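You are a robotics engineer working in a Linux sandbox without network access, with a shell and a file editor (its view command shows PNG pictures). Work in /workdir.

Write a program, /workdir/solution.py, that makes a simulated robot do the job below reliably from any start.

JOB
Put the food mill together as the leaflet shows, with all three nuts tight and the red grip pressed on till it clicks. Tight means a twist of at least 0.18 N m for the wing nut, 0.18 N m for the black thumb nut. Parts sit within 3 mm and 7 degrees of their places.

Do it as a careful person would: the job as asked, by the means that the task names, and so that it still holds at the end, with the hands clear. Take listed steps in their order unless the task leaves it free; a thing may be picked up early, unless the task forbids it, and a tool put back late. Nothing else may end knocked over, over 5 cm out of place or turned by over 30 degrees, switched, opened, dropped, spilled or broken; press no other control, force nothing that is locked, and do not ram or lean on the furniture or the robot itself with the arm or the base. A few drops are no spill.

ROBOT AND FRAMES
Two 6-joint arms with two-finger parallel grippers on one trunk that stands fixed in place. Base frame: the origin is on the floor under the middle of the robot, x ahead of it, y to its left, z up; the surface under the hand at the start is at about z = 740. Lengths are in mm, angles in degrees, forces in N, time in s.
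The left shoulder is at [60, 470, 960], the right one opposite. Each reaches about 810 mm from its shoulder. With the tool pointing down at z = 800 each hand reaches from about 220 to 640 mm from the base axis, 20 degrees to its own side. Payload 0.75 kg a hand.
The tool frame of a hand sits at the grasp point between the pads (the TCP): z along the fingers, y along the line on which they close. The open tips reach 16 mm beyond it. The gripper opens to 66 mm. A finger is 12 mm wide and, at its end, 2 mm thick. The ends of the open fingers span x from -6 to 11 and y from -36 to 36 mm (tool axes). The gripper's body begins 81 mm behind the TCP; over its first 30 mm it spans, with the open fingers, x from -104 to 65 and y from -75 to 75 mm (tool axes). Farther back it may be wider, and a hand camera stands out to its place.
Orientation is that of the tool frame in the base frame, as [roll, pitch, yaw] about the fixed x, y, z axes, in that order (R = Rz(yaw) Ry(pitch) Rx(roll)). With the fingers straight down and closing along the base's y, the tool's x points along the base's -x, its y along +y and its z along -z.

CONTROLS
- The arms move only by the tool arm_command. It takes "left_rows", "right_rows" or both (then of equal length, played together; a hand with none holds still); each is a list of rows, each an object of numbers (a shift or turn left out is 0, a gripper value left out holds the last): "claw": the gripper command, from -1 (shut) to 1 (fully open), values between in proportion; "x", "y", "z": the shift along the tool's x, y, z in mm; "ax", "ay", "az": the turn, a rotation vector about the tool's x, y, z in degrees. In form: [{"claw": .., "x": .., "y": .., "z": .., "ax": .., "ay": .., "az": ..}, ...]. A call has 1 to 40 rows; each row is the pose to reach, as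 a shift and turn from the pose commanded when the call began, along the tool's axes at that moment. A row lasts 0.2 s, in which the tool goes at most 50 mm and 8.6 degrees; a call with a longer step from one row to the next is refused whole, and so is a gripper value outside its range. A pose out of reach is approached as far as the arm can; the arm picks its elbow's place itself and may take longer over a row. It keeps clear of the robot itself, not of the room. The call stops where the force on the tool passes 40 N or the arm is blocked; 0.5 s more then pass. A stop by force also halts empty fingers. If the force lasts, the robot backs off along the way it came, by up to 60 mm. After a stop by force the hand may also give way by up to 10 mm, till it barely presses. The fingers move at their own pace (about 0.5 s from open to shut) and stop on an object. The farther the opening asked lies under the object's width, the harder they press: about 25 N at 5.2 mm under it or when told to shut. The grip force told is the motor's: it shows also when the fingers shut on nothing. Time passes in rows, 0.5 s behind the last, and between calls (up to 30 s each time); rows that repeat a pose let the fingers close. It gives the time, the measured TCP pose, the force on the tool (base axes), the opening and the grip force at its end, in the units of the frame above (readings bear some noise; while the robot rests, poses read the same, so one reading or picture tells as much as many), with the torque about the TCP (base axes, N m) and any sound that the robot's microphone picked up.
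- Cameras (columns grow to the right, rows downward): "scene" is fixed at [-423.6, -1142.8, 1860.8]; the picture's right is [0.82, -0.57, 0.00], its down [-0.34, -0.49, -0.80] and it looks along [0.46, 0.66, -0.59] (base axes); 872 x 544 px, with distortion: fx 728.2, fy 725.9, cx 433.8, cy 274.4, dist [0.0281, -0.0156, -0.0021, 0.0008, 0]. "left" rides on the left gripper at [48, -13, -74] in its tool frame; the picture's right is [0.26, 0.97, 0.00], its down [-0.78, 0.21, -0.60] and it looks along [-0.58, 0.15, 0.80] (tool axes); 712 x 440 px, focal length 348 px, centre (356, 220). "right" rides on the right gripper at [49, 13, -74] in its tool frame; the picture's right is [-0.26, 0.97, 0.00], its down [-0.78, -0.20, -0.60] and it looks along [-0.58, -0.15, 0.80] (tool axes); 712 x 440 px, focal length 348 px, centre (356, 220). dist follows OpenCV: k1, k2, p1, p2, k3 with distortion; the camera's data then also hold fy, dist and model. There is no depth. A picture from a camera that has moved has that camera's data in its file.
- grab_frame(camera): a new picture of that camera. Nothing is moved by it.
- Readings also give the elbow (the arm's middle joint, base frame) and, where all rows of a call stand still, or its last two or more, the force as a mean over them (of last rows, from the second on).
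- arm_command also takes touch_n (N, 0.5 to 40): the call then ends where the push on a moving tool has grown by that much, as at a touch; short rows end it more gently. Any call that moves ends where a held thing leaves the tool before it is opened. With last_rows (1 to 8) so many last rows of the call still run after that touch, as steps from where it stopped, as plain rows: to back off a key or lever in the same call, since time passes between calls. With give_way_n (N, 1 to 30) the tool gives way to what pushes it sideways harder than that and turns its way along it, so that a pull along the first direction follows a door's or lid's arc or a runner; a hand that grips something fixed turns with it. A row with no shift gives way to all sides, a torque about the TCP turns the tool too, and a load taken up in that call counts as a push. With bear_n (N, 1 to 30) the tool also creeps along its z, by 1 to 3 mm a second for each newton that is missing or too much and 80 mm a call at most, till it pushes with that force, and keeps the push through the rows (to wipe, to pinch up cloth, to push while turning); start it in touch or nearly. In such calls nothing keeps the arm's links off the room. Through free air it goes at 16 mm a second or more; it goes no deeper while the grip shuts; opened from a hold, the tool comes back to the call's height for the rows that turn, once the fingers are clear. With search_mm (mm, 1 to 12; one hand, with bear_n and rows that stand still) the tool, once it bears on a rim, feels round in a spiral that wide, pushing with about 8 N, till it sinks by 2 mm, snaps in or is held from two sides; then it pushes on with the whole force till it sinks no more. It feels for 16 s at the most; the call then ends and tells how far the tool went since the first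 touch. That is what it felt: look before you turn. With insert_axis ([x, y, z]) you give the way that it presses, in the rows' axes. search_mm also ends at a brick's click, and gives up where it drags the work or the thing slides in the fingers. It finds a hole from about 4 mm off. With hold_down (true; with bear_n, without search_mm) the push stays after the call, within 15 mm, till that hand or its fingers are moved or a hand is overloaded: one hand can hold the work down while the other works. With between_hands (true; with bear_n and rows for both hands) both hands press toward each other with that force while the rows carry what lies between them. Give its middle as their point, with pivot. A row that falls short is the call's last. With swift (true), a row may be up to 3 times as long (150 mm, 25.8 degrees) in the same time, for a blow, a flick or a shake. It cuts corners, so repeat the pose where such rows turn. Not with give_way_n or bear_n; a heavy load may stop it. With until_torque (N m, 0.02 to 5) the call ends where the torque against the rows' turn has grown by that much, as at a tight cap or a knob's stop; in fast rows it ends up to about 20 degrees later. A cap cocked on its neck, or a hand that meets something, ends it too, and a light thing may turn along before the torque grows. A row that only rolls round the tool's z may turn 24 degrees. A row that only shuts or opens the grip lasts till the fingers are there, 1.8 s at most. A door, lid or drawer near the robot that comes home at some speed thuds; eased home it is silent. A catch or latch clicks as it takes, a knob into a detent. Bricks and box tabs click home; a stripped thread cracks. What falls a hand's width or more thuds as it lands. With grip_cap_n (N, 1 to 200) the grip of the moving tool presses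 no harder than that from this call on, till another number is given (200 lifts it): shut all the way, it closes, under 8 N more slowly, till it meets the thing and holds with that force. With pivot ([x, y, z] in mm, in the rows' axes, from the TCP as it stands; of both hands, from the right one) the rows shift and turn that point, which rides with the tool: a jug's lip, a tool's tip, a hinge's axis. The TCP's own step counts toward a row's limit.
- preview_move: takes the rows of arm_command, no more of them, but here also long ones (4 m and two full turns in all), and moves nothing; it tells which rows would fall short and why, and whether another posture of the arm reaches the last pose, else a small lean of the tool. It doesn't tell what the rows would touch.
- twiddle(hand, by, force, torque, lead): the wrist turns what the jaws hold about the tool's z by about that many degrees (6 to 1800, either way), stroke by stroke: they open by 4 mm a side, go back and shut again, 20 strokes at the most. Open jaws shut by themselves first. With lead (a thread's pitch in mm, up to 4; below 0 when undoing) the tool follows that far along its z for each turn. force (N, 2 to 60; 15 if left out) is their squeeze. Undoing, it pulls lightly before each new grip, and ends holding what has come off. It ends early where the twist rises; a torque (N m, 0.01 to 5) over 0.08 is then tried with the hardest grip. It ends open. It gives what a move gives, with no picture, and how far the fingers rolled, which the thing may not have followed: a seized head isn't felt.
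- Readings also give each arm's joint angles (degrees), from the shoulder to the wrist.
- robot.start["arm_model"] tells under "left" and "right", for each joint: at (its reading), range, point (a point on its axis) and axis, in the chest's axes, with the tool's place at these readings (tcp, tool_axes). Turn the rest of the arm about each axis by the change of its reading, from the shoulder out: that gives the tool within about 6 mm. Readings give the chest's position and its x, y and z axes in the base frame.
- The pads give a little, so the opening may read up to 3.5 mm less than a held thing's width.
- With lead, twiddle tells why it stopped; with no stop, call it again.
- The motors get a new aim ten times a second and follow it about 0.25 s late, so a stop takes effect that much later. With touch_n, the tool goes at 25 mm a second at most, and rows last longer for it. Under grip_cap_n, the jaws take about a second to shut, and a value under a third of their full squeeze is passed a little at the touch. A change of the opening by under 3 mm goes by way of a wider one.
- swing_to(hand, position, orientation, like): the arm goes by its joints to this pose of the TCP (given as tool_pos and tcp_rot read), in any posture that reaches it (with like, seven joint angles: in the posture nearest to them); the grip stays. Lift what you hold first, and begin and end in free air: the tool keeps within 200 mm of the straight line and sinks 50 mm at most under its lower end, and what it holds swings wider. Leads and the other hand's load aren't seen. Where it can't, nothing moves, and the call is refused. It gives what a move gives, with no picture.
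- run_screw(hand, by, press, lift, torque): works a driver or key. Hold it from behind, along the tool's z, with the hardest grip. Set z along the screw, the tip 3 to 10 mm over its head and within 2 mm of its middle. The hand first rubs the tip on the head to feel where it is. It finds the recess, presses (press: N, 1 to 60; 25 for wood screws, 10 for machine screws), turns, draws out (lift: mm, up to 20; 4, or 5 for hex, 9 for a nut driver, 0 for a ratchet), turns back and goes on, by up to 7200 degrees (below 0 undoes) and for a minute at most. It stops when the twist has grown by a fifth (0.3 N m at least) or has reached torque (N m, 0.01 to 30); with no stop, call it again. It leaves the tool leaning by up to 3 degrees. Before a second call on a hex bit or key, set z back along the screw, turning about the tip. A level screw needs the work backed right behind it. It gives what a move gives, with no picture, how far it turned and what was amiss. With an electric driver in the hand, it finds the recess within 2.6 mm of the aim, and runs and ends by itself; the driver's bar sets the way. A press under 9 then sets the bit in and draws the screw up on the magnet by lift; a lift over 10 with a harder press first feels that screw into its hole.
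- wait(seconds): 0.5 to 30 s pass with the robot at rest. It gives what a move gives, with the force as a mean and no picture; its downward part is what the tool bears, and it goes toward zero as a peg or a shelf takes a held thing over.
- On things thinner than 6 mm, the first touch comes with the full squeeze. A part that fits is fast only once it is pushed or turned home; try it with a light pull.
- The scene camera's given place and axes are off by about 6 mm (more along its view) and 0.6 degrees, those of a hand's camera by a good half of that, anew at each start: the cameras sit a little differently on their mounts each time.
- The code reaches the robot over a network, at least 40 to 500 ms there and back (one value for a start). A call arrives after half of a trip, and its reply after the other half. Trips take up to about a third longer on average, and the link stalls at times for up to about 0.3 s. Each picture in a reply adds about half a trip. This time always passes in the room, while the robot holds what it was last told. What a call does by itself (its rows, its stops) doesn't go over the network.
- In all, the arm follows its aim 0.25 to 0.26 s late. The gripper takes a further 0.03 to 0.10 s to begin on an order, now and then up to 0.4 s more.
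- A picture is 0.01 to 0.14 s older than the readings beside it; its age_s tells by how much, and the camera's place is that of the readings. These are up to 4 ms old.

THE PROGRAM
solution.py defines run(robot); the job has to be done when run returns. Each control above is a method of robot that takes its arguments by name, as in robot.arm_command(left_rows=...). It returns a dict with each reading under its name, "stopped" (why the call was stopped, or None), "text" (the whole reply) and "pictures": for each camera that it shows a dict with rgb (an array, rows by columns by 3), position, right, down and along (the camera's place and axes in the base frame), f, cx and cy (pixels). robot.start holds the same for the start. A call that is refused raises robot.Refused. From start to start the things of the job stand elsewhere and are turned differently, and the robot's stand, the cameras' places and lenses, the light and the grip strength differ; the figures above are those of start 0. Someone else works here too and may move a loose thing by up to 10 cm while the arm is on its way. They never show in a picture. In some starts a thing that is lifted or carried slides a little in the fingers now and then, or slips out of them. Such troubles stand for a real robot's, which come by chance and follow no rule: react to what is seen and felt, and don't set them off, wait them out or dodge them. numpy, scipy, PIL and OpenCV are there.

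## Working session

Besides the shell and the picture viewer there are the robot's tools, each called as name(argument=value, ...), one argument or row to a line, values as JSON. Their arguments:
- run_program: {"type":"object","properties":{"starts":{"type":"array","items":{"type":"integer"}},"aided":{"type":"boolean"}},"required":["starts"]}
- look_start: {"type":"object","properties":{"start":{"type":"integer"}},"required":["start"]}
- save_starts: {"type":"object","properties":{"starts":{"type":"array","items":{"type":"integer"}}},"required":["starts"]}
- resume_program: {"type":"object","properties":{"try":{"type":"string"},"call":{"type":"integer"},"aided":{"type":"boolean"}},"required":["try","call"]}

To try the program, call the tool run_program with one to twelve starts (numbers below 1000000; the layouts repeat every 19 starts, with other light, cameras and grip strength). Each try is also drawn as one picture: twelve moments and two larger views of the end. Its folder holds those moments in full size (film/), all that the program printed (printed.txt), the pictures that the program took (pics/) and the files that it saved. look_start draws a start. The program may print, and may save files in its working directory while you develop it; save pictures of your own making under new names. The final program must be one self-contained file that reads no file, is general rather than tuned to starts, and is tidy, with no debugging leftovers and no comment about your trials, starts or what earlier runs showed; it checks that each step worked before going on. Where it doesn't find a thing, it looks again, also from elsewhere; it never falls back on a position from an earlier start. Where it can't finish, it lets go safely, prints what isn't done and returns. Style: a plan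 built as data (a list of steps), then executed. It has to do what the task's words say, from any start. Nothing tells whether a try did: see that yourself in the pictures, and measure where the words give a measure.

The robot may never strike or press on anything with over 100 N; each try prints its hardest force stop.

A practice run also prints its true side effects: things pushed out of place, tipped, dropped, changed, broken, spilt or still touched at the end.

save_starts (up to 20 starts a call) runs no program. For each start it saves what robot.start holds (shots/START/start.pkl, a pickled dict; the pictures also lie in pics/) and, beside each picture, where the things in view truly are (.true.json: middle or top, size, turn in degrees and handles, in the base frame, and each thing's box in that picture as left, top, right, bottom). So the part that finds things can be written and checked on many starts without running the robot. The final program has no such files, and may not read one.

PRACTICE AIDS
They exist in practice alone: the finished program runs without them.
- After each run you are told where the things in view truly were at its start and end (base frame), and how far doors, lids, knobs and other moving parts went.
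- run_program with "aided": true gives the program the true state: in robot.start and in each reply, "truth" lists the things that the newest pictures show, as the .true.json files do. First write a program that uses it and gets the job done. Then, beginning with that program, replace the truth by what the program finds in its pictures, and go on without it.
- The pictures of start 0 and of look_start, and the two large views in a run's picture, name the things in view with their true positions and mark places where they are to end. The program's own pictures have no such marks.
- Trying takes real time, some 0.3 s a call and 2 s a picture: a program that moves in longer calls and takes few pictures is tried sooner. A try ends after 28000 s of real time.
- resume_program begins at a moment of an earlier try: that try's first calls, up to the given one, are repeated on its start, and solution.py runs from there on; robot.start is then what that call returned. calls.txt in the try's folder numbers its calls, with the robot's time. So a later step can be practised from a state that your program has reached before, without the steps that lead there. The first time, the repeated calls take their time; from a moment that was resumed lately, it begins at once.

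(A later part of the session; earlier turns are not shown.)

```bash
cd /workdir; cat src/c_vision.py src/d_arm.py
```

```text
# ---------------------------------------------------------------- pictures

Outline = namedtuple("Outline", "points pixels normals lengths")
Fit = namedtuple("Fit", "pose share length")
SLOPE_UNIT = 4096


def sampled(image, pixels):
    pixels = pixels.astype(np.float32)
    return cv2.remap(image, pixels[..., 0], pixels[..., 1], cv2.INTER_LINEAR, borderMode=cv2.BORDER_REPLICATE)


def grown(mask, pixels):
    kernel = cv2.getStructuringElement(cv2.MORPH_ELLIPSE, (2 * abs(pixels) + 1,) * 2)
    return (cv2.dilate if pixels > 0 else cv2.erode)(mask.astype(np.uint8), kernel) > 0


class View:
    """A picture of a hand camera, with the arm's readings at that moment."""

    def __init__(self, picture, arm):
        self.rgb, self.arm, self.joints, self.opening = picture["rgb"], arm, arm.joints(), arm.opening
        self.focal, self.centre = picture["f"], np.array([picture["cx"], picture["cy"]]) - 0.5
        if "dist" in picture:
            old, new = (np.array([[self.focal, 0, self.centre[0]], [0, fy, self.centre[1]], Z])
                        for fy in (picture.get("fy", self.focal), self.focal))
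            self.rgb = cv2.undistort(self.rgb, old, np.array(picture["dist"], float), None, new)
        colours = self.colours(0.6)
        self.slopes = [np.int16(cv2.Sobel(colours, -1, *order, scale=SLOPE_UNIT / 8)) for order in ((1, 0), (0, 1))]
        self.slack = np.zeros(6)
        self.edge_maps = {}
        self.place()

    def colours(self, blur=1.0):
        """Brightness, warmth (red over blue) and the lack of green, all as logarithms."""
        light = cv2.log(cv2.GaussianBlur(self.rgb.astype(np.float32), (0, 0), blur) + 25)
        return cv2.transform(light, np.array([[1 / 3, 1 / 3, 1 / 3], [1, 0, -1], [0.5, -1, 0.5]]))

    @cached_property
    def red(self):
        _, warmth, magenta = cv2.split(self.colours())
        return warmth / 2 + magenta > 0.6

    @cached_property
    def grounds(self):
        """Where the picture shows bare wood, and where a blue board (the floor is blue too, but dark)."""
        brightness, warmth, _ = cv2.split(self.colours())
        wood = (warmth > 0.33) & ~self.red
        level = np.median(brightness[wood]) if wood.any() else 5.3
        return grown(wood, -1), grown((warmth < -0.22) & (brightness - warmth / 2 > level - 0.3), -2)

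    @cached_property
    def borders(self):
        wood, board = self.grounds
        return cv2.GaussianBlur(np.uint8(255) * (grown(wood, 4) & grown(board, 5)), (0, 0), 2)

    def place(self):
        """Takes over the arm's newest calibration."""
        self.tool = nudged(self.arm.tool_at(self.joints), self.slack)
        self.camera = self.tool @ self.arm.mount()
        self.eye = self.camera[:3, 3]
        self.masked = grown(self.silhouette(fingers(self.tool, self.opening)), 3)

    def move(self, change):
        self.slack = difference(change @ self.tool, self.arm.tool_at(self.joints))
        self.place()

    def project(self, points):
        local = (points - self.eye) @ self.camera[:3, :3]
        return local[..., :2] / np.maximum(local[..., 2:], 2) * self.focal + self.centre

    def scale(self, point):
        """Pixels to a millimetre at that point."""
        return self.focal / max((point - self.eye) @ self.camera[:3, 2], 50)

    def silhouette(self, things):
        mask = np.zeros(self.rgb.shape[:2], np.uint8)
        for shape, pose in things:
            for solid in shape.solids:
                pixels = self.project(apply(pose, solid.corners)).clip(-8000, 8000)
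                cv2.fillConvexPoly(mask, cv2.convexHull(np.rint(pixels * 4).astype(np.int32)), 1, shift=2)
        return mask > 0

    def cover(self, things):
        """Keeps what these things cover out of all further fits."""
        self.masked = self.masked | grown(self.silhouette(things), 2)

    def shows(self, points, past_fingers=True):
        pixels = np.rint(self.project(points)).astype(int)
        shown = ((pixels > 2) & (pixels < np.array(self.rgb.shape[1::-1]) - 3)).all(-1)
        shown &= (points - self.eye) @ self.camera[:3, 2] > 15
        if past_fingers:
            shown[shown] = ~self.masked[pixels[shown][:, 1], pixels[shown][:, 0]]
        return shown

    def outline(self, shape, pose, others=(), past_fingers=True):
        """The edges of a shape that this picture should show."""
        index = shape.visible(apply(inverse(pose), self.eye))
        index = index[self.shows(apply(pose, shape.points[index]), past_fingers)]
        points = apply(pose, shape.points[index])
        free = ~hidden(points, self.eye, others)
        index, points = index[free], points[free]
        pixels = self.project(points)
        along = self.project(points + shape.steps[index] @ pose[:3, :3].T) - pixels
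        return Outline(points, pixels, unit(along)[:, ::-1] * (1, -1), np.linalg.norm(along, axis=1))

    def seek_border(self, outline, reach):
        """For each outline point: how far along its normal a board borders on wood, and how clearly."""
        steps = np.arange(-2.5 * reach, 2.5 * reach, 1.5)
        clear = sampled(self.borders, outline.pixels[:, None] + steps[:, None] * outline.normals[:, None]) / 255
        best = (clear * np.exp(-steps ** 2 / (2 * reach ** 2))).argmax(1)
        return steps[best], clear[np.arange(len(best)), best]

    def seek_edge(self, outline, reach):
        """For each outline point: how far along its normal the best edge lies, and how clear that is."""
        steps = np.linspace(-1, 1, 2 * int(np.ceil(5 * min(reach, 8) + 2)) + 1) * (2.5 * reach + 1)
        normals = np.float32(outline.normals[:, None] / SLOPE_UNIT)
        pixels = outline.pixels[:, None] + steps[:, None] * outline.normals[:, None]
        dx, dy = (sampled(slope, pixels) for slope in self.slopes)
        across = np.linalg.norm(dx * normals[..., :1] + dy * normals[..., 1:], axis=-1)
        lengthwise = np.linalg.norm(dx * normals[..., 1:] - dy * normals[..., :1], axis=-1)
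        strength = np.maximum(across - lengthwise, 0)[:, 1:-1] ** 2
        across = cv2.GaussianBlur(across, (5, 1), 0.9)
        before, here, after = across[:, :-2], across[:, 1:-1], across[:, 2:]
        clear = ((here >= before) & (here > after)) * strength / (strength + (0.025 + 0.004 * reach) ** 2)
        best = (clear * np.exp(-steps[1:-1] ** 2 / (2 * reach ** 2))).argmax(1)
        at = np.arange(len(best)), best
        fine = (before[at] - after[at]) / np.minimum(before[at] - 2 * here[at] + after[at], -1e-9) / 2
        return steps[best + 1] + fine.clip(-1, 1) * (steps[1] - steps[0]), clear[at]

    def measure(self, outline, origin, reach, by_colour=False):
        """Normal equations for a small move of the outline about origin, with its length and matched length."""
        if len(outline.points) < 3:
            return np.zeros((6, 6)), np.zeros(6), np.zeros(2)
        miss, clear = (self.seek_border if by_colour else self.seek_edge)(outline, reach)
        weight = clear * np.minimum(outline.lengths, 6) / (3 * reach ** 2) / (1 + (miss / (0.6 * reach)) ** 2) ** 2
        local = (outline.points - self.eye) @ self.camera[:3, :3]
        slope = np.c_[outline.normals, -(outline.normals * local[:, :2]).sum(1) / local[:, 2]]
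        slope = slope * self.focal / local[:, 2:] @ self.camera[:3, :3].T
        slope = np.hstack([slope, np.cross(outline.points - origin, slope)])
        matched = outline.lengths @ (clear * np.exp(-(miss / np.maximum(1.2, 0.4 * self.focal / local[:, 2])) ** 4))
        return slope.T @ (slope * weight[:, None]), slope.T @ (weight * miss), np.array([outline.lengths.sum(), matched])

    def edge_map(self, blur):
        """Edge strength by direction, spread by some pixels: for trying many poses quickly."""
        if blur not in self.edge_maps:
            dx, dy = (np.float32(slope) / SLOPE_UNIT for slope in self.slopes)
            xx, xy, yy = (cv2.transform(product, np.ones((1, 3))) for product in (dx * dx, dx * dy, dy * dy))
            maps = []
            for angle in np.arange(8) * np.pi / 4:
                leaning = float(np.cos(angle)) * (xx - yy) + float(2 * np.sin(angle)) * xy
                across, lengthwise = (cv2.sqrt(abs(xx + yy + way * leaning) / 2) for way in (1, -1))
                strength = np.maximum(across - 1.3 * lengthwise, 0) ** 2
                strength = cv2.dilate(np.uint8(255 * strength / (strength + 0.04 ** 2)) * ~self.masked, np.ones((blur, blur)))
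                maps.append(cv2.GaussianBlur(strength, (0, 0), blur / 2.5))
            self.edge_maps = {blur: np.array(maps)}
        return self.edge_maps[blur]

    def support(self, outline, shifts, edges):
        """For each shift of the outline: how long it shows, and how much of that lies on the edges of an edge map."""
        every = slice(None, None, len(outline.points) // 70 + 1)
        bins = np.rint(np.arctan2(outline.normals[every, 1], outline.normals[every, 0]) / (np.pi / 8)).astype(int) % 8
        x, y, depth = (np.float32(self.camera[:3, :3].T @ (outline.points[every] - self.eye).T)[:, None]
                       + np.float32(self.camera[:3, :3].T @ shifts.T)[..., None])
        height, width = self.masked.shape
        scale = np.float32(self.focal) / np.maximum(depth, 2)
        column, row = ((value * scale + np.float32(middle + 0.5)).clip(0, size - 1).astype(np.int32)
                       for value, middle, size in zip((x, y), self.centre, (width, height)))
        found = edges.take(np.int32(bins) * height * width + row * width + column)
        lengths = np.float32(outline.lengths[every] * every.step)
        return np.c_[np.float32(found > 0) @ lengths, np.float32(found) @ lengths / 255]


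def hidden(points, eye, others):
    covered = np.zeros(len(points), bool)
    for shape, pose in others:
        back = inverse(pose)
        covered |= shape.hides(apply(back, points), apply(back, eye), 0.5)
    return covered


def in_the_way(view, point, radius, others):
    """Those of the others that may hide a ball of that radius."""
    ray = view.eye - point

    def distance(middle):
        return np.linalg.norm(point + np.clip((middle - point) @ ray / (ray @ ray), 0, 1) * ray - middle)

    return [(shape, pose) for shape, pose in others if distance(apply(pose, shape.middle)) < radius + shape.radius]


def share(tally):
    """The part of an outline that was found; little is made of a short one."""
    return tally[..., 1] / (tally[..., 0] + 30)


def align(views, shape, pose, doubt, within, others=(), axes=np.eye(3), riders=()):
    """Fits a shape, and the riders that move with it, to the pictures, from a pose that is off by about `within` mm.

    doubt, given along `axes`, tells how freely it may shift and turn about its middle.
    """
    start = centre = pose @ frame(shape.middle)
    members = [(member, inverse(start) @ place) for member, place in [(shape, pose), *riders]]
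    covers = [in_the_way(view, start[:3, 3], shape.radius + 3 * within, others) for view in views]
    prior = np.kron(np.eye(2), axes) @ np.diag(doubt ** -2.0) @ np.kron(np.eye(2), axes.T)
    for mm in [*np.geomspace(within, 0.35, 3 + int(2 * np.log(within / 0.35))), 0.35]:
        normal, pull, tally = prior, -prior @ difference(centre, start), np.zeros(2)
        placed = [(member, centre @ local) for member, local in members]
        for (view, cover), k in product(zip(views, covers), range(len(placed))):
            outline = view.outline(*placed[k], cover + placed[:k] + placed[k + 1:])
            scale = view.scale(outline.points.mean(0)) if len(outline.points) else 1
            matrix, vector, counts = view.measure(outline, centre[:3, 3], max(1.2, mm * scale))
            normal, pull, tally = normal + matrix, pull + vector, tally + counts
        centre = nudged(centre, np.linalg.solve(normal, pull))
    return Fit(centre @ members[0][1], share(tally), tally[0])


def grid(half, step, heights=(0,)):
    line = np.arange(-(half // step), half // step + 1) * step
    return np.array([(x, y, z) for x in line for y in line for z in heights], float)


def scan(views, shape, poses, shifts, step, keep, others=()):
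    """The most promising of these poses, each at its best shift. The shifts lie `step` mm apart."""
    scores = np.zeros((len(poses), len(shifts), 2))
    middle = apply(poses[0], shape.middle) + shifts.mean(0)
    for view in views:
        blur = int(np.clip(step * view.scale(middle), 3, 13)) | 1
        cover = [(other, pose) for other, pose in others if hidden(middle + grid(30, 10), view.eye, [(other, pose)]).any()]
        shown = np.pad(~(view.masked | view.silhouette(cover))[1:-1, 1:-1], 1)
        edges = np.maximum(view.edge_map(blur), 1) * shown
        for score, pose in zip(scores, poses):
            score += view.support(view.outline(shape, pose, past_fingers=False), shifts, edges)
    scores = scores[..., 1] / (scores[..., 0] + 30 + 0.2 * scores[..., 0].max())
    return [frame(shifts[scores[k].argmax()]) @ poses[k] for k in np.argsort(-scores.max(1))[:keep]]


def best_fit(fits):
    return max(fits, key=lambda fit: fit.share)


# ---------------------------------------------------------------- one arm

FULL_OPENING = 66.0
ARM_DOUBT = np.r_[np.radians([2, 1.5, 1.5, 4, 4, 2]), np.radians([0, 0.08, 0.15, 0.2, 0.2, 0]) + 1e-6,
                  spread(12, 0.12), spread(4, 0.35)]


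class Link:
    """The robot, its newest readings and the sounds that it has heard."""

    def __init__(self, robot):
        self.robot, self.reading, self.sounds = robot, robot.start, []

    def call(self, control, **arguments):
        try:
            reply = getattr(self.robot, control)(**arguments)
        except self.robot.Refused as refusal:
            raise Trouble(f"{control} was refused: {refusal}") from None
        if "left_tool_pos" in reply:
            self.reading = reply
        self.sounds += [line for line in reply.get("text", "").splitlines() if line.startswith("heard")]
        return reply


def slackness(side, joints):
    """How far each joint's aim lies from the joint at rest, and how much farther it must lead to move it."""
    load = weight_torques(*forward(side, joints))
    return (np.radians(load * [0, -0.135, -0.115, -0.4, -0.4, 0]),
            np.radians([0.135, 0.2 + 0.075 * abs(load[1]), 0.33, 0.18, 0.22, 0.125]))


def between(start, end, mm, degrees):
    """Poses from after start up to end, no farther apart than that."""
    step = difference(end, start)
    count = int(max(np.linalg.norm(step[:3]) / mm, np.degrees(np.linalg.norm(step[3:])) / degrees)) + 1
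    return [nudged(start, step * k / count) for k in range(1, count + 1)]


def claw(opening):
    return float(np.clip(2 * opening / FULL_OPENING - 1, -1, 1))


def allowed(joints):
    return ((joints > JOINT_RANGE[0]) & (joints < JOINT_RANGE[1])).all(-1)


class Arm:
    """An arm as it truly stands: its readings, put right by the errors that calibration has found.

    errors: the joints' offsets and their sag, the stand's shift and turn, the camera's shift and turn.
    aim: the joint angles last commanded; only a guess while the arm is `adrift` after a stop.
    load, hold: the part in the fingers, and where they hold it.
    taken, grip: its pose in the tool frame as it was taken, and as it was last seen.
    """

    def __init__(self, link, name):
        self.link, self.name, self.side = link, name, SIDES[name]
        self.errors = np.zeros(len(ARM_DOUBT))
        self.aim, self.adrift = self.joints(), True
        self.load = self.hold = self.taken = self.grip = None
        camera = link.reading["pictures"][name]
        axes = Rotation.from_matrix(np.array([camera["right"], camera["down"], camera["along"]]).T).as_matrix()
        self.given_mount = inverse(self.read_pose()) @ frame(camera["position"], axes)

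    def read(self, what):
        return np.array(self.link.reading[f"{self.name}_{what}"], float)

    @property
    def opening(self):
        return float(self.read("opening"))

    def read_pose(self):
        return frame(self.read("tool_pos"), Rotation.from_euler("xyz", self.read("tcp_rot"), degrees=True).as_matrix())

    def joints(self):
        return backward(self.side, self.read_pose())

    def stand(self):
        return frame(shoulder(self.side) + self.errors[12:15], rotation(self.errors[15:18])) @ frame(-shoulder(self.side))

    def bent(self, joints):
        return self.errors[:6] + self.errors[6:12] * weight_torques(*forward(self.side, joints))

    def tool_at(self, joints):
        return self.stand() @ forward(self.side, joints + self.bent(joints))[0]

    def tool(self):
        return self.tool_at(self.joints())

    def tool_slopes(self, joints):
        tool, points, directions = forward(self.side, joints + self.bent(joints))
        slopes = jacobian(tool[:3, 3], points, directions)
        return np.hstack([slopes, slopes * weight_torques(tool, points, directions),
                          lever(tool[:3, 3] - shoulder(self.side)), np.zeros((6, 6))])

    def mount(self):
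        return nudged(self.given_mount, self.errors[18:])

    def bulk(self, tool, opening=None):
        """The hand and its load, with the tool at that pose."""
        load = [(self.load.shape, tool @ self.grip)] if self.load else []
        return hand(tool, self.opening if opening is None else opening) + load

    def joints_for(self, tool):
        """The readings at which the tool truly has this pose."""
        true = backward(self.side, inverse(self.stand()) @ tool)
        return true - self.bent(true - self.errors[:6])

    def strain(self, tools):
        """How awkward each of these poses is for the arm; infinite if it has too little room to move there."""
        true = backward(self.side, inverse(self.stand()) @ tools)
        joints = true - self.errors[:6]
        used = ((joints - EASY_RANGE[:, None]) / (JOINT_RANGE - EASY_RANGE)[:, None]).max(0).clip(0)
        feasible = (used < 0.86).all(-1) & (true[..., 2] > JOINT_RANGE[0, 2])
        return np.where(feasible, 3 * (used ** 2).sum(-1) + 0.05 * joints[..., 5] ** 2, np.inf)

    def drawn_in(self, tool):
        """The pose, moved level towards the shoulder as far as is needed to reach it with ease."""
        for _ in range(40):
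            if self.joints_for(tool)[2] > JOINT_RANGE[0, 2] + 0.06:
                break
            tool = frame(5 * unit((shoulder(self.side) - apply(tool, -HAND * Z)) * (1, 1, 0))) @ tool
        return tool

    def rows(self, aims, opening):
        back, rows = inverse(forward(self.side, self.aim)[0]), []
        for aim in aims:
            step = back @ forward(self.side, aim)[0]
            rows.append(dict(zip(("x", "y", "z", "ax", "ay", "az"), np.r_[step[:3, 3], np.degrees(rotation_vector(step))].tolist())))
            if opening is not None:
                rows[-1]["claw"] = claw(opening)
        return rows

    def command(self, rows, aim, **options):
        """Sends rows that end at these joint angles. False if they ended at the torque asked for."""
        reply = self.link.call("arm_command", **{f"{self.name}_rows": rows}, **options)
        stop = reply["stopped"] or ("out of reach" if "approached as far" in reply["text"] else None)
        self.aim, self.adrift = (self.joints(), True) if stop else (aim, self.adrift)
        if stop and "left the tool" in stop:
            raise Slipped(f"something slipped out of the {self.name} hand")
        if stop and "torque grew" not in stop:
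            raise Trouble(f"the {self.name} arm stopped: {stop}")
        return not stop

    def play(self, aims, opening=None):
        """Sends the joints' aims, one a row."""
        for first in range(0, len(aims), 20):
            batch = aims[first:first + 20]
            self.command(self.rows(batch, opening), batch[-1])

    def paced(self, aims, pace):
        """The way through these aims, cut into rows of at most `pace` mm."""
        aims, lengths = np.array([self.aim] + aims), [0.0]
        for start, end in zip(aims, aims[1:]):
            tool, points, directions = forward(self.side, (start + end) / 2)
            speed = jacobian(tool[:3, 3], points, directions) @ (end - start)
            lengths.append(max(np.linalg.norm(speed[:3]) / pace, np.degrees(np.linalg.norm(speed[3:])) / min(6.5, pace), 1e-3))
        ends = np.cumsum(lengths)
        marks = np.linspace(0, ends[-1], int(ends[-1]) + 2)[1:]
        return list(np.transpose([np.interp(marks, ends, angles) for angles in aims.T]))

    def follow(self, path, pace, opening=None):
        """Takes the joints along a path of readings, leading each by the lag that its friction causes."""
        if not allowed(np.array(path[-1])):
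            raise Trouble(f"a pose is out of the {self.name} arm's reach")
        start, aims, gone = self.joints(), [], np.zeros(6)
        sag, friction = slackness(self.side, start)
        way = np.clip((self.aim - start - sag) / friction, -1, 1)
        for before, joints in zip([start] + path, path):
            step = joints - before
            gone = np.where(gone * step >= 0, gone + step, step)
            way = np.where(abs(gone) > 0.0008, np.sign(gone), way)
            sag, friction = slackness(self.side, joints)
            aims += [before + sag + way * friction] * (not aims) + [joints + sag + way * friction]
        self.play(self.paced(aims, pace), opening)

    def line(self, start, end):
        return [self.joints_for(pose) for pose in between(start, end, 12, 4)]

    def glide(self, tool, pace=10.0, opening=None):
        self.follow(self.line(self.tool(), tool), pace, opening)

    def settle(self, point, target, within=0.8, height=1.5, tries=6):
        """Brings a point of the tool to target. The wrist, which moves only in jerks, is left as it stands."""
        for _ in range(tries):
            joints, place = self.joints(), apply(self.tool(), point)
            miss, (sag, friction) = target - place, slackness(self.side, joints)
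            if np.hypot(*miss[:2]) < within and abs(miss[2]) < height:
                return
            slopes = jacobian(place, *forward(self.side, joints)[1:])[:3]
            used = [0, 1, 2] if abs(miss[2]) > 0.8 * height else [0, 2]
            step = np.zeros(6)
            step[used] = np.linalg.solve(slopes[:len(used), used], miss[:len(used)]).clip(-0.02, 0.02)
            way = np.sign(step) * (abs(step) * np.linalg.norm(slopes, axis=0) > 0.5 * within)
            lead = np.clip(way * (self.aim - joints - sag), 0.5 * friction, friction + 0.004)
            self.play([np.where(way, joints + sag + way * (lead + 0.7 * abs(step)), self.aim)])

    def roll(self, degrees, feed=0.0, opening=None, rests=0, **options):
        """Turns the tool about its own axis (clockwise if positive) while it advances by feed, then rests some rows.

        With an opening, the fingers open that far for the turn and shut again after it.
        """
        shares = np.linspace(0, 1, int(abs(degrees) / (22 if opening else 15)) + 2)
        first, *rows = [{"az": float(degrees * part), "z": float(feed * part)} for part in shares]
        if opening:
            rows = [{**first, "claw": claw(opening)}] * 2 + rows + rows[-1:] + [{**rows[-1], "claw": -1}] * 3
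        aim = backward(self.side, forward(self.side, self.aim)[0] @ shift(z=feed) @ turn(Z, degrees))
        return self.command(rows + rows[-1:] * rests, aim, **options)

    def relax(self):
        """Takes all push off the joints."""
        self.play(self.paced([self.joints() + slackness(self.side, self.joints())[0]], 10))

    def anchor(self):
        """Makes the commanded pose a known one. The hand has to be in free air."""
        aim = self.joints()
        self.link.call("swing_to", hand=self.name, position=self.read("tool_pos").tolist(),
                       orientation=self.read("tcp_rot").tolist(), like=self.read("joint angles").tolist())
        self.aim, self.adrift = aim, False

    def set_fingers(self, opening):
        self.play([self.aim] * 4, opening)

    def look(self):
        return View(self.link.call("grab_frame", camera=self.name)["pictures"][self.name], self)
```

```bash
cd /workdir; cat src/b_shapes.py; cat dev/rv.py dev/trace.py dev/tr.sh dev/ovs.py
```

```text
# ---------------------------------------------------------------- shapes

def ring(radius, z, count=32, at=(0, 0)):
    angles = (np.arange(count) + 0.5) * 2 * np.pi / count
    radius *= 1 + np.pi ** 2 / (3 * count ** 2)
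    return np.c_[at[0] + radius * np.cos(angles), at[1] + radius * np.sin(angles), np.full(count, float(z))]


def lathe(*profile, count=24, at=(0, 0)):
    return np.vstack([ring(radius, z, count, at) for radius, z in profile])


def prism(corners, low, high):
    return np.array([(x, y, z) for z in (low, high) for x, y in corners], float)


def block(x0, x1, y0, y1, z0, z1):
    return prism([(x0, y0), (x1, y0), (x1, y1), (x0, y1)], z0, z1)


def arc(x, y, radius, start, end, count):
    return [(x + radius * np.cos(a), y + radius * np.sin(a)) for a in np.radians(np.linspace(start, end, count))]


def rod(start, end, radius):
    start, end = np.array(start, float), np.array(end, float)
    across = np.linalg.svd([end - start])[2][1:]
    rim = ring(radius, 0, 8)[:, :2] @ across
    return np.vstack([start + rim, end + rim])


def closed(points):
    return np.vstack([points, points[:1]])


Solid = namedtuple("Solid", "corners planes")


class Shape:
    """Convex solids, with points along their edges and along lines on their upper faces.

    `holes` are lines on the underside. `masses` hide and collide like the solids but have no edges
    worth fitting. Without `creases` only the contour of the solids counts.
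    """

    def __init__(self, solids=(), lines=(), masses=(), holes=(), spacing=1.5, creases=True):
        self.solids, edges = [], []
        for number, corners in enumerate([*solids, *masses]):
            hull = ConvexHull(corners)
            planes = hull.equations
            distinct = np.unique(planes.round(4) + 0.0, axis=0, return_index=True)[1]
            self.solids.append(Solid(corners, planes[distinct]))
            for face, neighbours in enumerate(hull.neighbors):
                for corner, other in enumerate(neighbours):
                    if other > face and planes[face, :3] @ planes[other, :3] < 0.9999:
                        ends = corners[np.delete(hull.simplices[face], corner)]
                        edges.append([*ends.ravel(), *planes[face, :3], *planes[other, :3], number < len(solids)])
        edges += [[*a, *b, *face, *face, 2] for face, group in ((Z, lines), (-Z, holes))
                  for line in group for a, b in zip(line[:-1], line[1:])]
        edges = np.array(edges, float)
        counts = np.ceil(np.linalg.norm(edges[:, 3:6] - edges[:, :3], axis=1) / spacing).astype(int)
        rows = np.repeat(edges, counts, axis=0)
        steps = (rows[:, 3:6] - rows[:, :3]) / np.repeat(counts, counts)[:, None]
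        points = rows[:, :3] + steps * (np.concatenate([np.arange(n) for n in counts]) + 0.5)[:, None]
        self.cloud = points[np.unique(np.round(points / (2 * spacing)), axis=0, return_index=True)[1]]
        self.corners = np.vstack([solid.corners for solid in self.solids])
        self.middles = np.array([solid.corners.mean(0) for solid in self.solids])
        self.radii = np.array([cdist([middle], solid.corners).max() for middle, solid in zip(self.middles, self.solids)])
        self.half = np.ptp(self.corners, axis=0) / 2
        self.middle = self.corners.min(0) + self.half
        self.radius = cdist([self.middle], self.corners).max()
        drawn = rows[:, 12] > 0
        self.points, self.steps, self.faces = points[drawn], steps[drawn], (rows[drawn, 6:9], rows[drawn, 9:12])
        self.sharp = creases & ((self.faces[0] * self.faces[1]).sum(1) < 0.8) | (rows[drawn, 12] == 2)

    def hides(self, points, eye, margin):
        """Which of the points the shape, grown by margin, hides from the eye."""
        rays, offsets = points - eye, self.middles - eye
        lengths, towards = (rays * rays).sum(1), offsets @ rays.T
        along = np.clip(towards / lengths, 0, 1)
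        passing = ((offsets * offsets).sum(1)[:, None] + along * (along * lengths - 2 * towards)
                   < (self.radii[:, None] + max(margin, 0)) ** 2)
        covered = np.zeros(len(points), bool)
        for number in np.flatnonzero(passing.any(1)):
            planes, near = self.solids[number].planes, passing[number]
            slope = planes[:, :3] @ rays[near].T + 1e-9
            cut = (margin - planes[:, :3] @ eye - planes[:, 3])[:, None] / slope
            covered[near] |= np.where(slope < 0, cut, 0).max(0) < np.where(slope > 0, cut, 1).min(0).clip(None, 1)
        return covered

    def visible(self, eye):
        """The edge points that show from the eye."""
        front, back = (((eye - self.points) * face).sum(1) > 0 for face in self.faces)
        shown = np.flatnonzero((front != back) | (front & self.sharp))
        return shown[~self.hides(self.points[shown], eye, -0.25)]

    def gap(self, points, most):
        """How near the points come to the shape; `most` if they stay farther off."""
        points = points[(abs(points - self.middle) < self.half + max(most, 0)).all(1)]
        if not len(points):
            return most
        passing = cdist(self.middles, points) < self.radii[:, None] + max(most, 0)
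        for number in np.flatnonzero(passing.any(1)):
            planes = self.solids[number].planes
            most = min(most, (planes[:, :3] @ points[passing[number]].T + planes[:, 3:]).max(0).min())
        return most


LEDGE_Z, RIM_Z, STUD_Y, STUD_TOP = 44.0, 112.0, 106.0, 132.0
BOARD_TOP, CRANK_ARM = 9.0, 68.0
PEG_PLACE = shift(30.4, 75.4, BOARD_TOP)


def hopper_shape(with_rings=True):
    """Its origin is on the table under its axis; x runs along the handle."""
    solids, masses = [block(117, 173.5, -10.3, 10.3, 99, 110)], [block(95, 117, -7, 7, 102, 107)]
    for s in (-1, 1):
        solids += [block(-12.6, 12.6, s * 97.5, s * 118, 108.8, RIM_Z),
                   lathe((2.8, RIM_Z), (2.8, STUD_TOP - 0.8), (2.1, STUD_TOP), count=16, at=(0, s * STUD_Y))]
    for way in np.array([(1, 1), (1, -1), (-1, 1), (-1, -1)]):
        solids.append(lathe((6.7, 0), (6.7, 8.7), count=16, at=85 * way))
        masses += [rod((*way * 85, 9), (*way * 80, 58), 3), rod((*way * 80, 58), (*way * 58, 86), 3)]
    wall = ((94, RIM_Z - 0.5), (97.5, RIM_Z - 0.5), (52.3, 48), (55, 42))
    masses += [np.array([(r * np.cos(a), r * np.sin(a), z) for a in np.radians([k, k + 15]) for r, z in wall])
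               for k in range(0, 360, 15)]
    lines = [ring(98, RIM_Z, 128), ring(93.3, RIM_Z, 128), ring(51.3, LEDGE_Z, 64), ring(44.8, LEDGE_Z, 64)]
    return Shape(solids, [closed(line) for line in lines if with_rings], masses, spacing=2.5)


def paddle_shape():
    rim = np.c_[arc(0, 0, 46.2, 0, 302, 49), np.linspace(1, 20.5, 49)]
    inner = rim * (0.27, 0.27, 1)
    blade = [np.vstack([np.maximum(piece[k:k + 5] - drop * Z, (-50, -50, 0)) for piece in (rim, inner) for drop in (0.7, 2.2)])
             for k in range(0, 48, 4)]
    return Shape([lathe((12, 0), (12, 22.3)), lathe((5.8, 22.3), (5.8, 77)), block(-3.9, 3.9, -3.9, 3.9, 77, 90),
                  lathe((2.8, 90), (2.8, 101.2), (2, 102), count=16)], [np.vstack([inner[0], rim, inner[-1]])], blade)


def wing_nut_shape():
    wing = ((7.4, 0.8), (14.9, 7.2), (16, 9.6), (15.2, 16.3), (9.2, 16.8), (5.1, 8.8))
    wings = [np.array([(s * x, y, z) for x, z in wing for y in (-1.85, 1.85)]) for s in (-1, 1)]
    return Shape([lathe((6.8, 0), (7, 8.3))] + wings, [closed(ring(3.3, 8.3, 16))], holes=[closed(ring(3.3, 0, 16))], spacing=1)


def leaflet_shape():
    """Its origin is the middle of its lower edge; it leans back along x."""
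    sheet = apply(turn(Y, 26), block(0, 2, -210, 210, 0, 295))
    return Shape([sheet], masses=[np.vstack([sheet * (1, 0.7, 0.95) + (2, 0, 0), block(8, 193, -147, 147, 0, 2)])], spacing=8)


def finger_shape(side):
    """One finger of a shut hand, in the tool frame."""
    def section(z, x0, x1, y0, y1):
        return [(x, side * y, z) for x in (x0, x1) for y in (y0, y1)]

    tip, middle = section(16, -2.5, 7.6, 0.4, 1.4), section(-16, -13.5, 14, 2.2, 14.8)
    knee, root = section(-36, -20.4, 18, 3.2, 23), section(-62, -27, 27, 3, 27)
    return Shape([np.array(tip + middle)], masses=[np.array(middle + knee), np.array(knee + root + section(-48, -27, 27, 3, 27))],
                 creases=False)


SHAPES = {
    "board": Shape([prism(arc(91.5, 141.5, 13.5, 0, 90, 5) + arc(-91.5, 141.5, 13.5, 90, 180, 5)
                          + arc(-91.5, -141.5, 13.5, 180, 270, 5) + arc(91.5, -141.5, 13.5, 270, 360, 5), 0, BOARD_TOP)],
                   spacing=5),
    "peg": Shape([lathe((6.5, 0), (6.5, 17))]),
    "leaflet": leaflet_shape(),
    "hopper": hopper_shape(),
    "disc": Shape([lathe((50.1, 0), (50.1, 3.2), count=64), lathe((6.9, 3.2), (6.9, 18.2), (5.9, 19.2))]),
    "paddle": paddle_shape(),
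    "sleeve": Shape([lathe((10.8, 0), (10.8, 42), count=32)], [closed(ring(6.5, 42))], holes=[closed(ring(6.5, 0))]),
    "bar": Shape([block(-118.2, 118.2, -11.1, 11.1, 0, 7.8)],
                 [closed(ring(6.5, 7.8))] + [closed(ring(3.5, 7.8, 16, (x, 0))) for x in (-STUD_Y, STUD_Y)]),
    "wing nut": wing_nut_shape(),
    "crank": Shape([block(-9.9, 9.9, -9.9, 9.9, 0, 14.2), prism([(9.9, 7.8), (9.9, -7.8)] + arc(69, 0, 7.8, -90, 90, 9), 0, 8.3),
                    lathe((3.85, 8.3), (3.85, 23.4), (2.9, 24.4), count=16, at=(CRANK_ARM, 0))],
                   [closed(block(-4.35, 4.35, -4.35, 4.35, 0, 14.2)[4:])]),
    "thumb nut": Shape([lathe((12.5, 0), (12.4, 14.4), (7, 16.9), count=32)], holes=[closed(ring(3.3, 0, 16))]),
    "grip": Shape([lathe((9.5, 0), (9.5, 16.8)), lathe((9.5, 16.8), (13.3, 23.6), (13.6, 31), (8.9, 38.2), count=32)]),
}
FITTINGS = hopper_shape(with_rings=False)
WHOLE_MILL = Shape(masses=[lathe((102, 0), (102, RIM_Z + 2)), block(-18, 18, -124, 124, RIM_Z, 139), lathe((13, RIM_Z), (13, 156))],
                   spacing=5)
FINGERS = {side: finger_shape(side) for side in (-1, 1)}
PALM = Shape(masses=[block(-30, 30, -80, 80, -125, -77), block(-32, 32, -44, 44, -230, -125),
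                     block(-109, -27, -30, 30, -165, -77), block(27, 70, -30, 30, -114, -58)], spacing=5)
HAND_CORNERS = np.vstack([PALM.corners, FINGERS[1].corners[:8]])
PALM_POINTS = np.array([(x, y, -77) for x, y in [*product((-28, 0, 28), (-78, -52, -26, 0, 26, 52, 78)),
                                                 *product((-107, -80, -54), (-28, 0, 28))]]
                       + [(x, y, -58) for x, y in product((29, 48, 68), (-28, 0, 28))], float)
TURNING_HAND = Shape(masses=[lathe((25, 16), (58, -62)), lathe((76, -58), (76, -77)), lathe((113, -77), (113, -200))], spacing=5)
STAND_X, STAND_Z = 186.0, 846.0
TABLE = Shape(masses=[block(100, 950, -800, 800, TABLE_Z - 50, TABLE_Z)], spacing=500), np.eye(4)
ROOM = Shape(masses=[block(-300, STAND_X, -800, 800, 600, STAND_Z),
                     block(-40, 165, 370, 570, 800, 1010), block(-40, 165, -570, -370, 800, 1010),
                     block(100, 950, 660, 800, 600, 1500), block(900, 950, -800, 800, 600, 1500)], spacing=500), np.eye(4)


def fingers(tool, opening):
    return [(FINGERS[side], tool @ shift(y=side * opening / 2)) for side in (-1, 1)]


def hand(tool, opening):
    return fingers(tool, opening) + [(PALM, tool)]


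def clearance(movers, fixed, most):
    """The least gap between two lists of (shape, pose), if that is under `most`."""
    apart = cdist(*([apply(pose, shape.middle) for shape, pose in group] for group in (movers, fixed)))
    apart -= np.add.outer(*([shape.radius for shape, _ in group] for group in (movers, fixed)))
    for first, second in np.argwhere(apart < most):
        (shape, pose), (other, place) = movers[first], fixed[second]
        between = inverse(place) @ pose
        most = shape.gap(apply(inverse(between), other.cloud), other.gap(apply(between, shape.cloud), most))
    return most


# replay of views recorded by trace.py
import sys,glob,pickle
sys.path.insert(0,'/workdir/dev')
from load import *
import load
np.set_printoptions(precision=2,suppress=True,linewidth=200)
class FakeArm:
    def __init__(s,d): s.d=d; s.opening=d['opening']; s.name=d['arm']; s.side=SIDES[s.name]
    def joints(s): return s.d['joints']
    def tool_at(s,j): return s.d['tool']
    def mount(s): return inverse(s.d['tool'])@s.d['camera']
def rdir(run): return glob.glob(f'/workdir/runs/{run}')[0]
def rview(run,n):
    d=pickle.load(open(f'{rdir(run)}/ov/{n:04d}.pkl','rb'))
    v=View(dict(rgb=cv2.imdecode(d['rgb'],1),f=d['focal'],cx=d['centre'][0]+.5,cy=d['centre'][1]+.5),FakeArm(d))
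    return v,d
def rbench(run,n):
    v,d=rview(run,n)
    b=Bench.__new__(Bench)
    kinds = {"left board": "board", "right board": "board", "peg": "peg", "leaflet": "leaflet", "hopper": "hopper", **PARTS}
    st=max((pickle.load(open(f,'rb')) for f in glob.glob(rdir(run)+'/state*.pkl')),key=lambda s:s['n'] if s['n']<=n else -1)
    b.things={k:Thing(k,kind,d['things'][k],None,st['things'][k][1]) for k,kind in kinds.items()}
    b.hopper=b.things['hopper']; b.top=st['top']; b.failures=0; b.shunned=[]; b.random=np.random.default_rng(0)
    a=v.arm; a.load=None; held=[]
    if d['load']:
        a.load=b.things[d['load'][0]]; a.grip,a.taken=d['load'][1:3]; held=[(a.load.shape,v.tool@a.grip)]
        a.hold=min(KINDS[a.load.kind].holds,key=lambda h:abs(h.width-a.opening))
    b.arms=[a]
    return b,v,held,d
def dd(a,b): d=difference(a,b); return np.r_[d[:3],np.degrees(d[3:])]
def draw(v,items,sc=2):
    im=cv2.resize(v.rgb,None,fx=sc,fy=sc,interpolation=cv2.INTER_CUBIC)
    for i,(sh,p) in enumerate(items):
        for x,y in (v.outline(sh,p,items[:i]+items[i+1:]).pixels*sc+(sc-1)/2).clip(-50,5000): cv2.circle(im,(int(x*4),int(y*4)),3,(0,255,0),-1,cv2.LINE_AA,2)
    return im
import os
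def pair(run,last):
    prev=max(int(f[:4]) for f in os.listdir(rdir(run)+'/ov') if int(f[:4])<last)
    b,v,held,d=rbench(run,last); return b,[rview(run,prev)[0],v],d
def lines(run,pat):
    import re
    return [(int(l[1:5]),l) for l in open(rdir(run)+'/trace.txt') if re.search(pat,l)]
def fbench(run,n):
    "a bench with real Arm objects; the other arm parked"
    b,v,held,d=rbench(run,n)
    st=max((pickle.load(open(f,'rb')) for f in glob.glob(rdir(run)+'/state*.pkl')),key=lambda s:s['n'] if s['n']<=n else -1)
    class L: pass
    link=L(); link.reading={}; link.sounds=[]; arms=[]
    for name,s in zip(SIDES,st['arms']):
        a=Arm.__new__(Arm); a.link,a.name,a.side=link,name,SIDES[name]; a.errors,a.aim,a.adrift,a.given_mount=s; a.load=a.hold=a.taken=a.grip=None
        q=d['joints'] if name==d['arm'] else a.joints_for(frame((270,480*a.side,1080))@DOWN)
        T=forward(a.side,q)[0]
        link.reading.update({f'{name}_tool_pos':T[:3,3],f'{name}_tcp_rot':Rotation.from_matrix(T[:3,:3]).as_euler('xyz',degrees=True),f'{name}_opening':d['opening'] if name==d['arm'] else 66})
        if name==d['arm']:
            me=a
            if v.arm.load: a.load,a.hold,a.grip,a.taken=v.arm.load,v.arm.hold,v.arm.grip,v.arm.taken
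        arms.append(a)
    b.arms,b.link=arms,link
    return b,me,v


# ======== development trace (not part of the final program)
import os, pickle, time, functools, traceback
np.set_printoptions(precision=1, suppress=True, linewidth=200)
_log, _S = open("trace.txt", "w", buffering=1), dict(n=0, depth=0, pend=[], hold=0, bench=None, fits=[], truth=[], t=0, pic=0)
os.makedirs("ov", exist_ok=True)
def say(*a): print(f"[{_S['n']:4d} {_S['t']:4.0f}s]", *a, file=_log)
def _d(a, b): d = difference(a, b); return np.r_[d[:3], np.degrees(d[3:])]
def _flush():
    b = _S["bench"]
    for n, v, held in _S["pend"]:
        items = b.scenery() + ([(v.arm.load.shape, v.tool @ v.arm.grip)] if v.arm.load else [])
        im = cv2.resize(v.rgb, None, fx=2, fy=2, interpolation=cv2.INTER_CUBIC)
        for i, (sh, p) in enumerate(items):
            for x, y in (v.outline(sh, p, items[:i] + items[i + 1:]).pixels * 2 + .5).clip(-50, 5000): cv2.circle(im, (int(x * 4), int(y * 4)), 3, (0, 255, 0), -1, cv2.LINE_AA, 2)
        cv2.imwrite(f"ov/{n:04d}.jpg", im[:, :, ::-1], [1, 85])
    _S["pend"] = []
_call = Link.call
def _mycall(self, control, **kw):
    if not _S["hold"] and _S["pend"]: _flush()
    _S["n"] += 1
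    r = _call(self, control, **kw)
    _S["t"] = r.get("time", _S["t"])
    if r.get("stopped") and "torque grew" not in r["stopped"]: say("STOP", r["stopped"][:150])
    for l in r.get("text", "").splitlines():
        if l.startswith("heard"): say(l)
    for h in SIDES:
        if f"{h}_force" in r and np.linalg.norm(r[f"{h}_force"]) > 22: say("force", h, r[f"{h}_force"])
    if r.get("truth"): _S["truth"] = r["truth"]
    return r
Link.call = _mycall
_look = Arm.look
def _mylook(self):
    v = _look(self); b = _S["bench"]
    if b.top is not None: _S["pend"].append((_S["n"], v, None))
    pickle.dump(dict(arm=self.name, joints=v.joints, opening=v.opening, tool=v.tool, camera=v.camera, focal=v.focal, centre=v.centre, rgb=cv2.imencode(".png", v.rgb)[1], truth=_S["truth"],
                     things={n: t.pose for n, t in b.things.items()}, load=self.load and (self.load.name, self.grip, self.taken), errors=self.errors), open(f"ov/{_S['n']:04d}.pkl", "wb"))
    return v
Arm.look = _mylook
_align = align
def align(*a, **k):
    f = _align(*a, **k); _S["fits"].append(f); return f
def _shares(): return " ".join(f"{f.share:.2f}" for f in _S["fits"][-7:]) + (f" len{_S['fits'][-1].length:.0f}" if _S["fits"] else "")
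def _wrap(owner, name, before=None, after=None, hold=False):
    fn = getattr(owner, name) if owner else globals()[name]
    @functools.wraps(fn)
    def w(*a, **k):
        s = before(*a, **k) if before else None
        if after: _S["fits"] = []
        _S["hold"] += hold
        try: r = fn(*a, **k)
        finally: _S["hold"] -= hold
        if after: after(s, r, *a, **k)
        return r
    setattr(owner, name, w) if owner else globals().__setitem__(name, w)
def _way(w): return f"{w.arm.name} cost {w.cost:.1f} hold {w.hold.height} tilt {tilt(w.start @ w.grasp @ DOWN):.0f}->{tilt(w.target @ w.grasp @ DOWN):.0f} open {w.opening:.0f}/{w.release:.0f} to {w.target[:3, 3]} t{tilt(w.target):.0f}"
_NM = {'disc': 'disc', 'paddle': 'paddle', 'bar': 'bridge', 'crank': 'mill crank', 'grip': 'grip', 'sleeve': 'sleeve', 'thumb nut': 'thumb', 'wing nut': 'wing'}
def _true(p):
    T = [t for t in _S["truth"] if _NM[p.kind] in t["name"]]
    if not T or p.pose is None: return ""
    P = apply(p.pose, p.shape.corners); c = (P.min(0) + P.max(0)) / 2; t = min(T, key=lambda t: np.linalg.norm(t["centre"] - c))
    return f"| true-off {c - t['centre']} tilt {t['tilt']} z {t['foot_top_z']}"
_bf = best_fit
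def best_fit(fits):
    if traceback.extract_stack()[-2].name == "inspect": _S["ins"] = " ".join(f"{f.share:.2f}" for f in fits) + f" len{fits[0].length:.0f}"
    return _bf(fits)
_wrap(Bench, "views_of", hold=True); _wrap(Bench, "survey", hold=True)
_wrap(Bench, "locate", lambda b, p: p.pose, lambda s, r, b, p: say("locate", p.name, p.pose[:3, 3], f"t{tilt(p.pose):.0f}", s is not None and _d(p.pose, s), _shares(), _true(p)))
_wrap(Bench, "search", lambda b, p: say("SEARCH", p.name))
_wrap(Bench, "seek_mill", lambda b: say("SEEK hopper"))
_wrap(Bench, "check_grip", lambda b, a: a.grip, lambda s, r, b, a: say(" grip", f"o{a.opening:.1f}", _d(a.grip @ shift(z=a.hold.height), s @ shift(z=a.hold.height)), _shares()))
_wrap(Bench, "refit_mill", lambda b, *a: b.hopper.pose, lambda s, r, b, *a: say(" mill", r, _d(b.hopper.pose, s), _shares()))
_wrap(Bench, "track_mill", lambda b, *a: b.hopper.pose, lambda s, r, b, *a: say(" track", r, _d(b.hopper.pose, s), _shares()))
_wrap(Bench, "track_swing", lambda b, *a: b.hopper.pose, lambda s, r, b, *a: say(" swing", _d(b.hopper.pose, s), b.hopper.pose[:2, 3], round(heading(b.hopper.pose[:3, 0])), _shares()))
_wrap(Bench, "refit_on_mill", lambda b, v, p, *a, **k: p.pose, lambda s, r, b, v, p, *a, **k: say(" on mill", p.name, _d(p.pose, s), _shares()))
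_wrap(None, "take", lambda b, p, w: say("take", p.name, _way(w)))
_wrap(None, "slide_hopper", lambda b, P: say("slide", P[0, :2, 3], round(heading(P[0, :3, 0])), P[-1, :2, 3], round(heading(P[-1, :3, 0]))))
_wrap(None, "lower", None, lambda s, r, a, *x: say(f" lower -> {r:.1f}", "F", a.read("force")))
_wrap(None, "let_go", lambda a, o: say(" let go", a.load.name, (a.tool() @ a.grip)[:3, 3], f"t{tilt(a.tool() @ a.grip):.0f}"))
_wrap(None, "inspect", None, lambda s, r, b, p, *a: say(" inspect", p.name, r is not None and _d(r, np.eye(4)), _S.pop("ins", ""), _true(p)))
_wrap(None, "recover", lambda b, t: say("TROUBLE", repr(t), "".join(f" <{f.name}:{f.lineno}" for f in traceback.extract_tb(t.__traceback__)[::-1][:6])))
_wrap(Arm, "roll", None, lambda s, r, a, d, *x, **k: d > 0 and say(f"  roll {d:.0f} {r} z {a.tool()[2, 3] - TABLE_Z:.1f} o {a.opening:.1f} T {a.read('wrist_torque')[2]:.2f} F {a.read('force')}"))
_wrap(Arm, "glide", None, lambda s, r, a, t, *x: traceback.extract_stack()[-3].name == "lower" and say("   low", _d(a.tool() @ a.grip, t @ a.grip), f"z {(a.tool() @ a.grip)[2, 3] - TABLE_Z:.1f} F", a.read("force")))
_wrap(Arm, "settle", None, lambda s, r, a, p, t, *x, **k: say(" settle", apply(a.tool(), p) - t))
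_wrap(None, "calibrate", None, lambda s, r, *a, **k: say("calibrate", np.round(r, 2).tolist()))
_wrap(Bench, "find_loose", None, lambda s, r, b, v: say("found", [(p.name, None if p.pose is None else (p.pose[:2, 3].round().tolist(), round(tilt(p.pose)))) for p in b.loose()]))
_carry_out = carry_out
def carry_out(bench, step):
    k = [s.title for s in PLAN].index(step.title)
    say(f"==== {k} {step.title} (cpu {time.process_time():.0f})")
    pickle.dump(dict(n=_S["n"], top=bench.top, things={n: (t.pose, t.fitted) for n, t in bench.things.items()}, arms=[(a.errors, a.aim, a.adrift, a.given_mount) for a in bench.arms]), open(f"state{k}.pkl", "wb"))
    return _carry_out(bench, step)
RESUME = None
LAST = 99
def run(robot):
    first = 0
    if RESUME:
        st = pickle.load(open(f"/workdir/runs/{RESUME[0]}/state{RESUME[1]}.pkl", "rb")); first = RESUME[1]; _S["n"] = st["n"]
        robot.start["pictures"] = {h: dict(position=[0, 0, 0], right=X, down=Y, along=Z) for h in SIDES}
    bench = _S["bench"] = Bench(robot)
    if RESUME:
        bench.top = st["top"]
        for n, (p, f) in st["things"].items(): bench.things[n].pose, bench.things[n].fitted = p, f
        for a, s in zip(bench.arms, st["arms"]): a.errors, a.aim, a.adrift, a.given_mount = s
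    try:
        for step in PLAN[first:LAST]:
            if not carry_out(bench, step):
                carry_out(bench, PLAN[-1]); print("NOT DONE:", step.title); return
        print("DONE", _S["n"], "calls", round(_S["t"]), "s, cpu", round(time.process_time()))
    except Exception:
        say(traceback.format_exc()); print(traceback.format_exc()[-600:])
    finally:
        _flush()
#!/bin/bash
# tr.sh RUN FROMSTEP [TOSTEP] : compact trace
awk -v a="==== $2 " -v b="==== ${3:-99} " 'index($0,a){p=1} index($0,b){p=0} p' /workdir/runs/$1/trace.txt | grep -v "${EXCL:-  low \| roll }" | sed -E 's/\] [0-9. ]*([0-9]\.[0-9]+ len[0-9]*)/] \1/; s/  +/ /g; s/\[ /[/g' | cut -c1-${W:-175}
# ovs.py run:n[,n..] run:n ... [scale]   (n<0.. nearest recorded view at or before |n|; n* = that and the one before)
import sys,cv2,glob,os,pickle,numpy as np
sys.path.insert(0,'/workdir/dev')
from sheet import sheet
args=sys.argv[1:]; sc=float(args.pop()) if ':' not in args[-1] else .45
ims=[];lab=[]
for a in args:
    r,ns=a.split(':'); run=glob.glob(f'/workdir/runs/{r}')[0]; have=sorted({int(f[:4]) for f in os.listdir(run+'/ov')})
    for n in ns.split(','):
        ks=[h for h in have if h<=int(n.strip('*'))][-2 if '*' in n else -1:]
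        for k in ks:
            f=f'{run}/ov/{k:04d}.jpg'
            im=cv2.imread(f)[:,:,::-1] if os.path.exists(f) else cv2.resize(cv2.imdecode(pickle.load(open(f[:-3]+'pkl','rb'))['rgb'],1),None,fx=2,fy=2)
            ims.append(cv2.resize(im,None,fx=sc,fy=sc,interpolation=cv2.INTER_AREA)); lab.append(f'{r[-2:]} {k}')
sheet(ims,min(len(ims),2 if sc>.4 else 3),'/tmp/a.png',lab)
```

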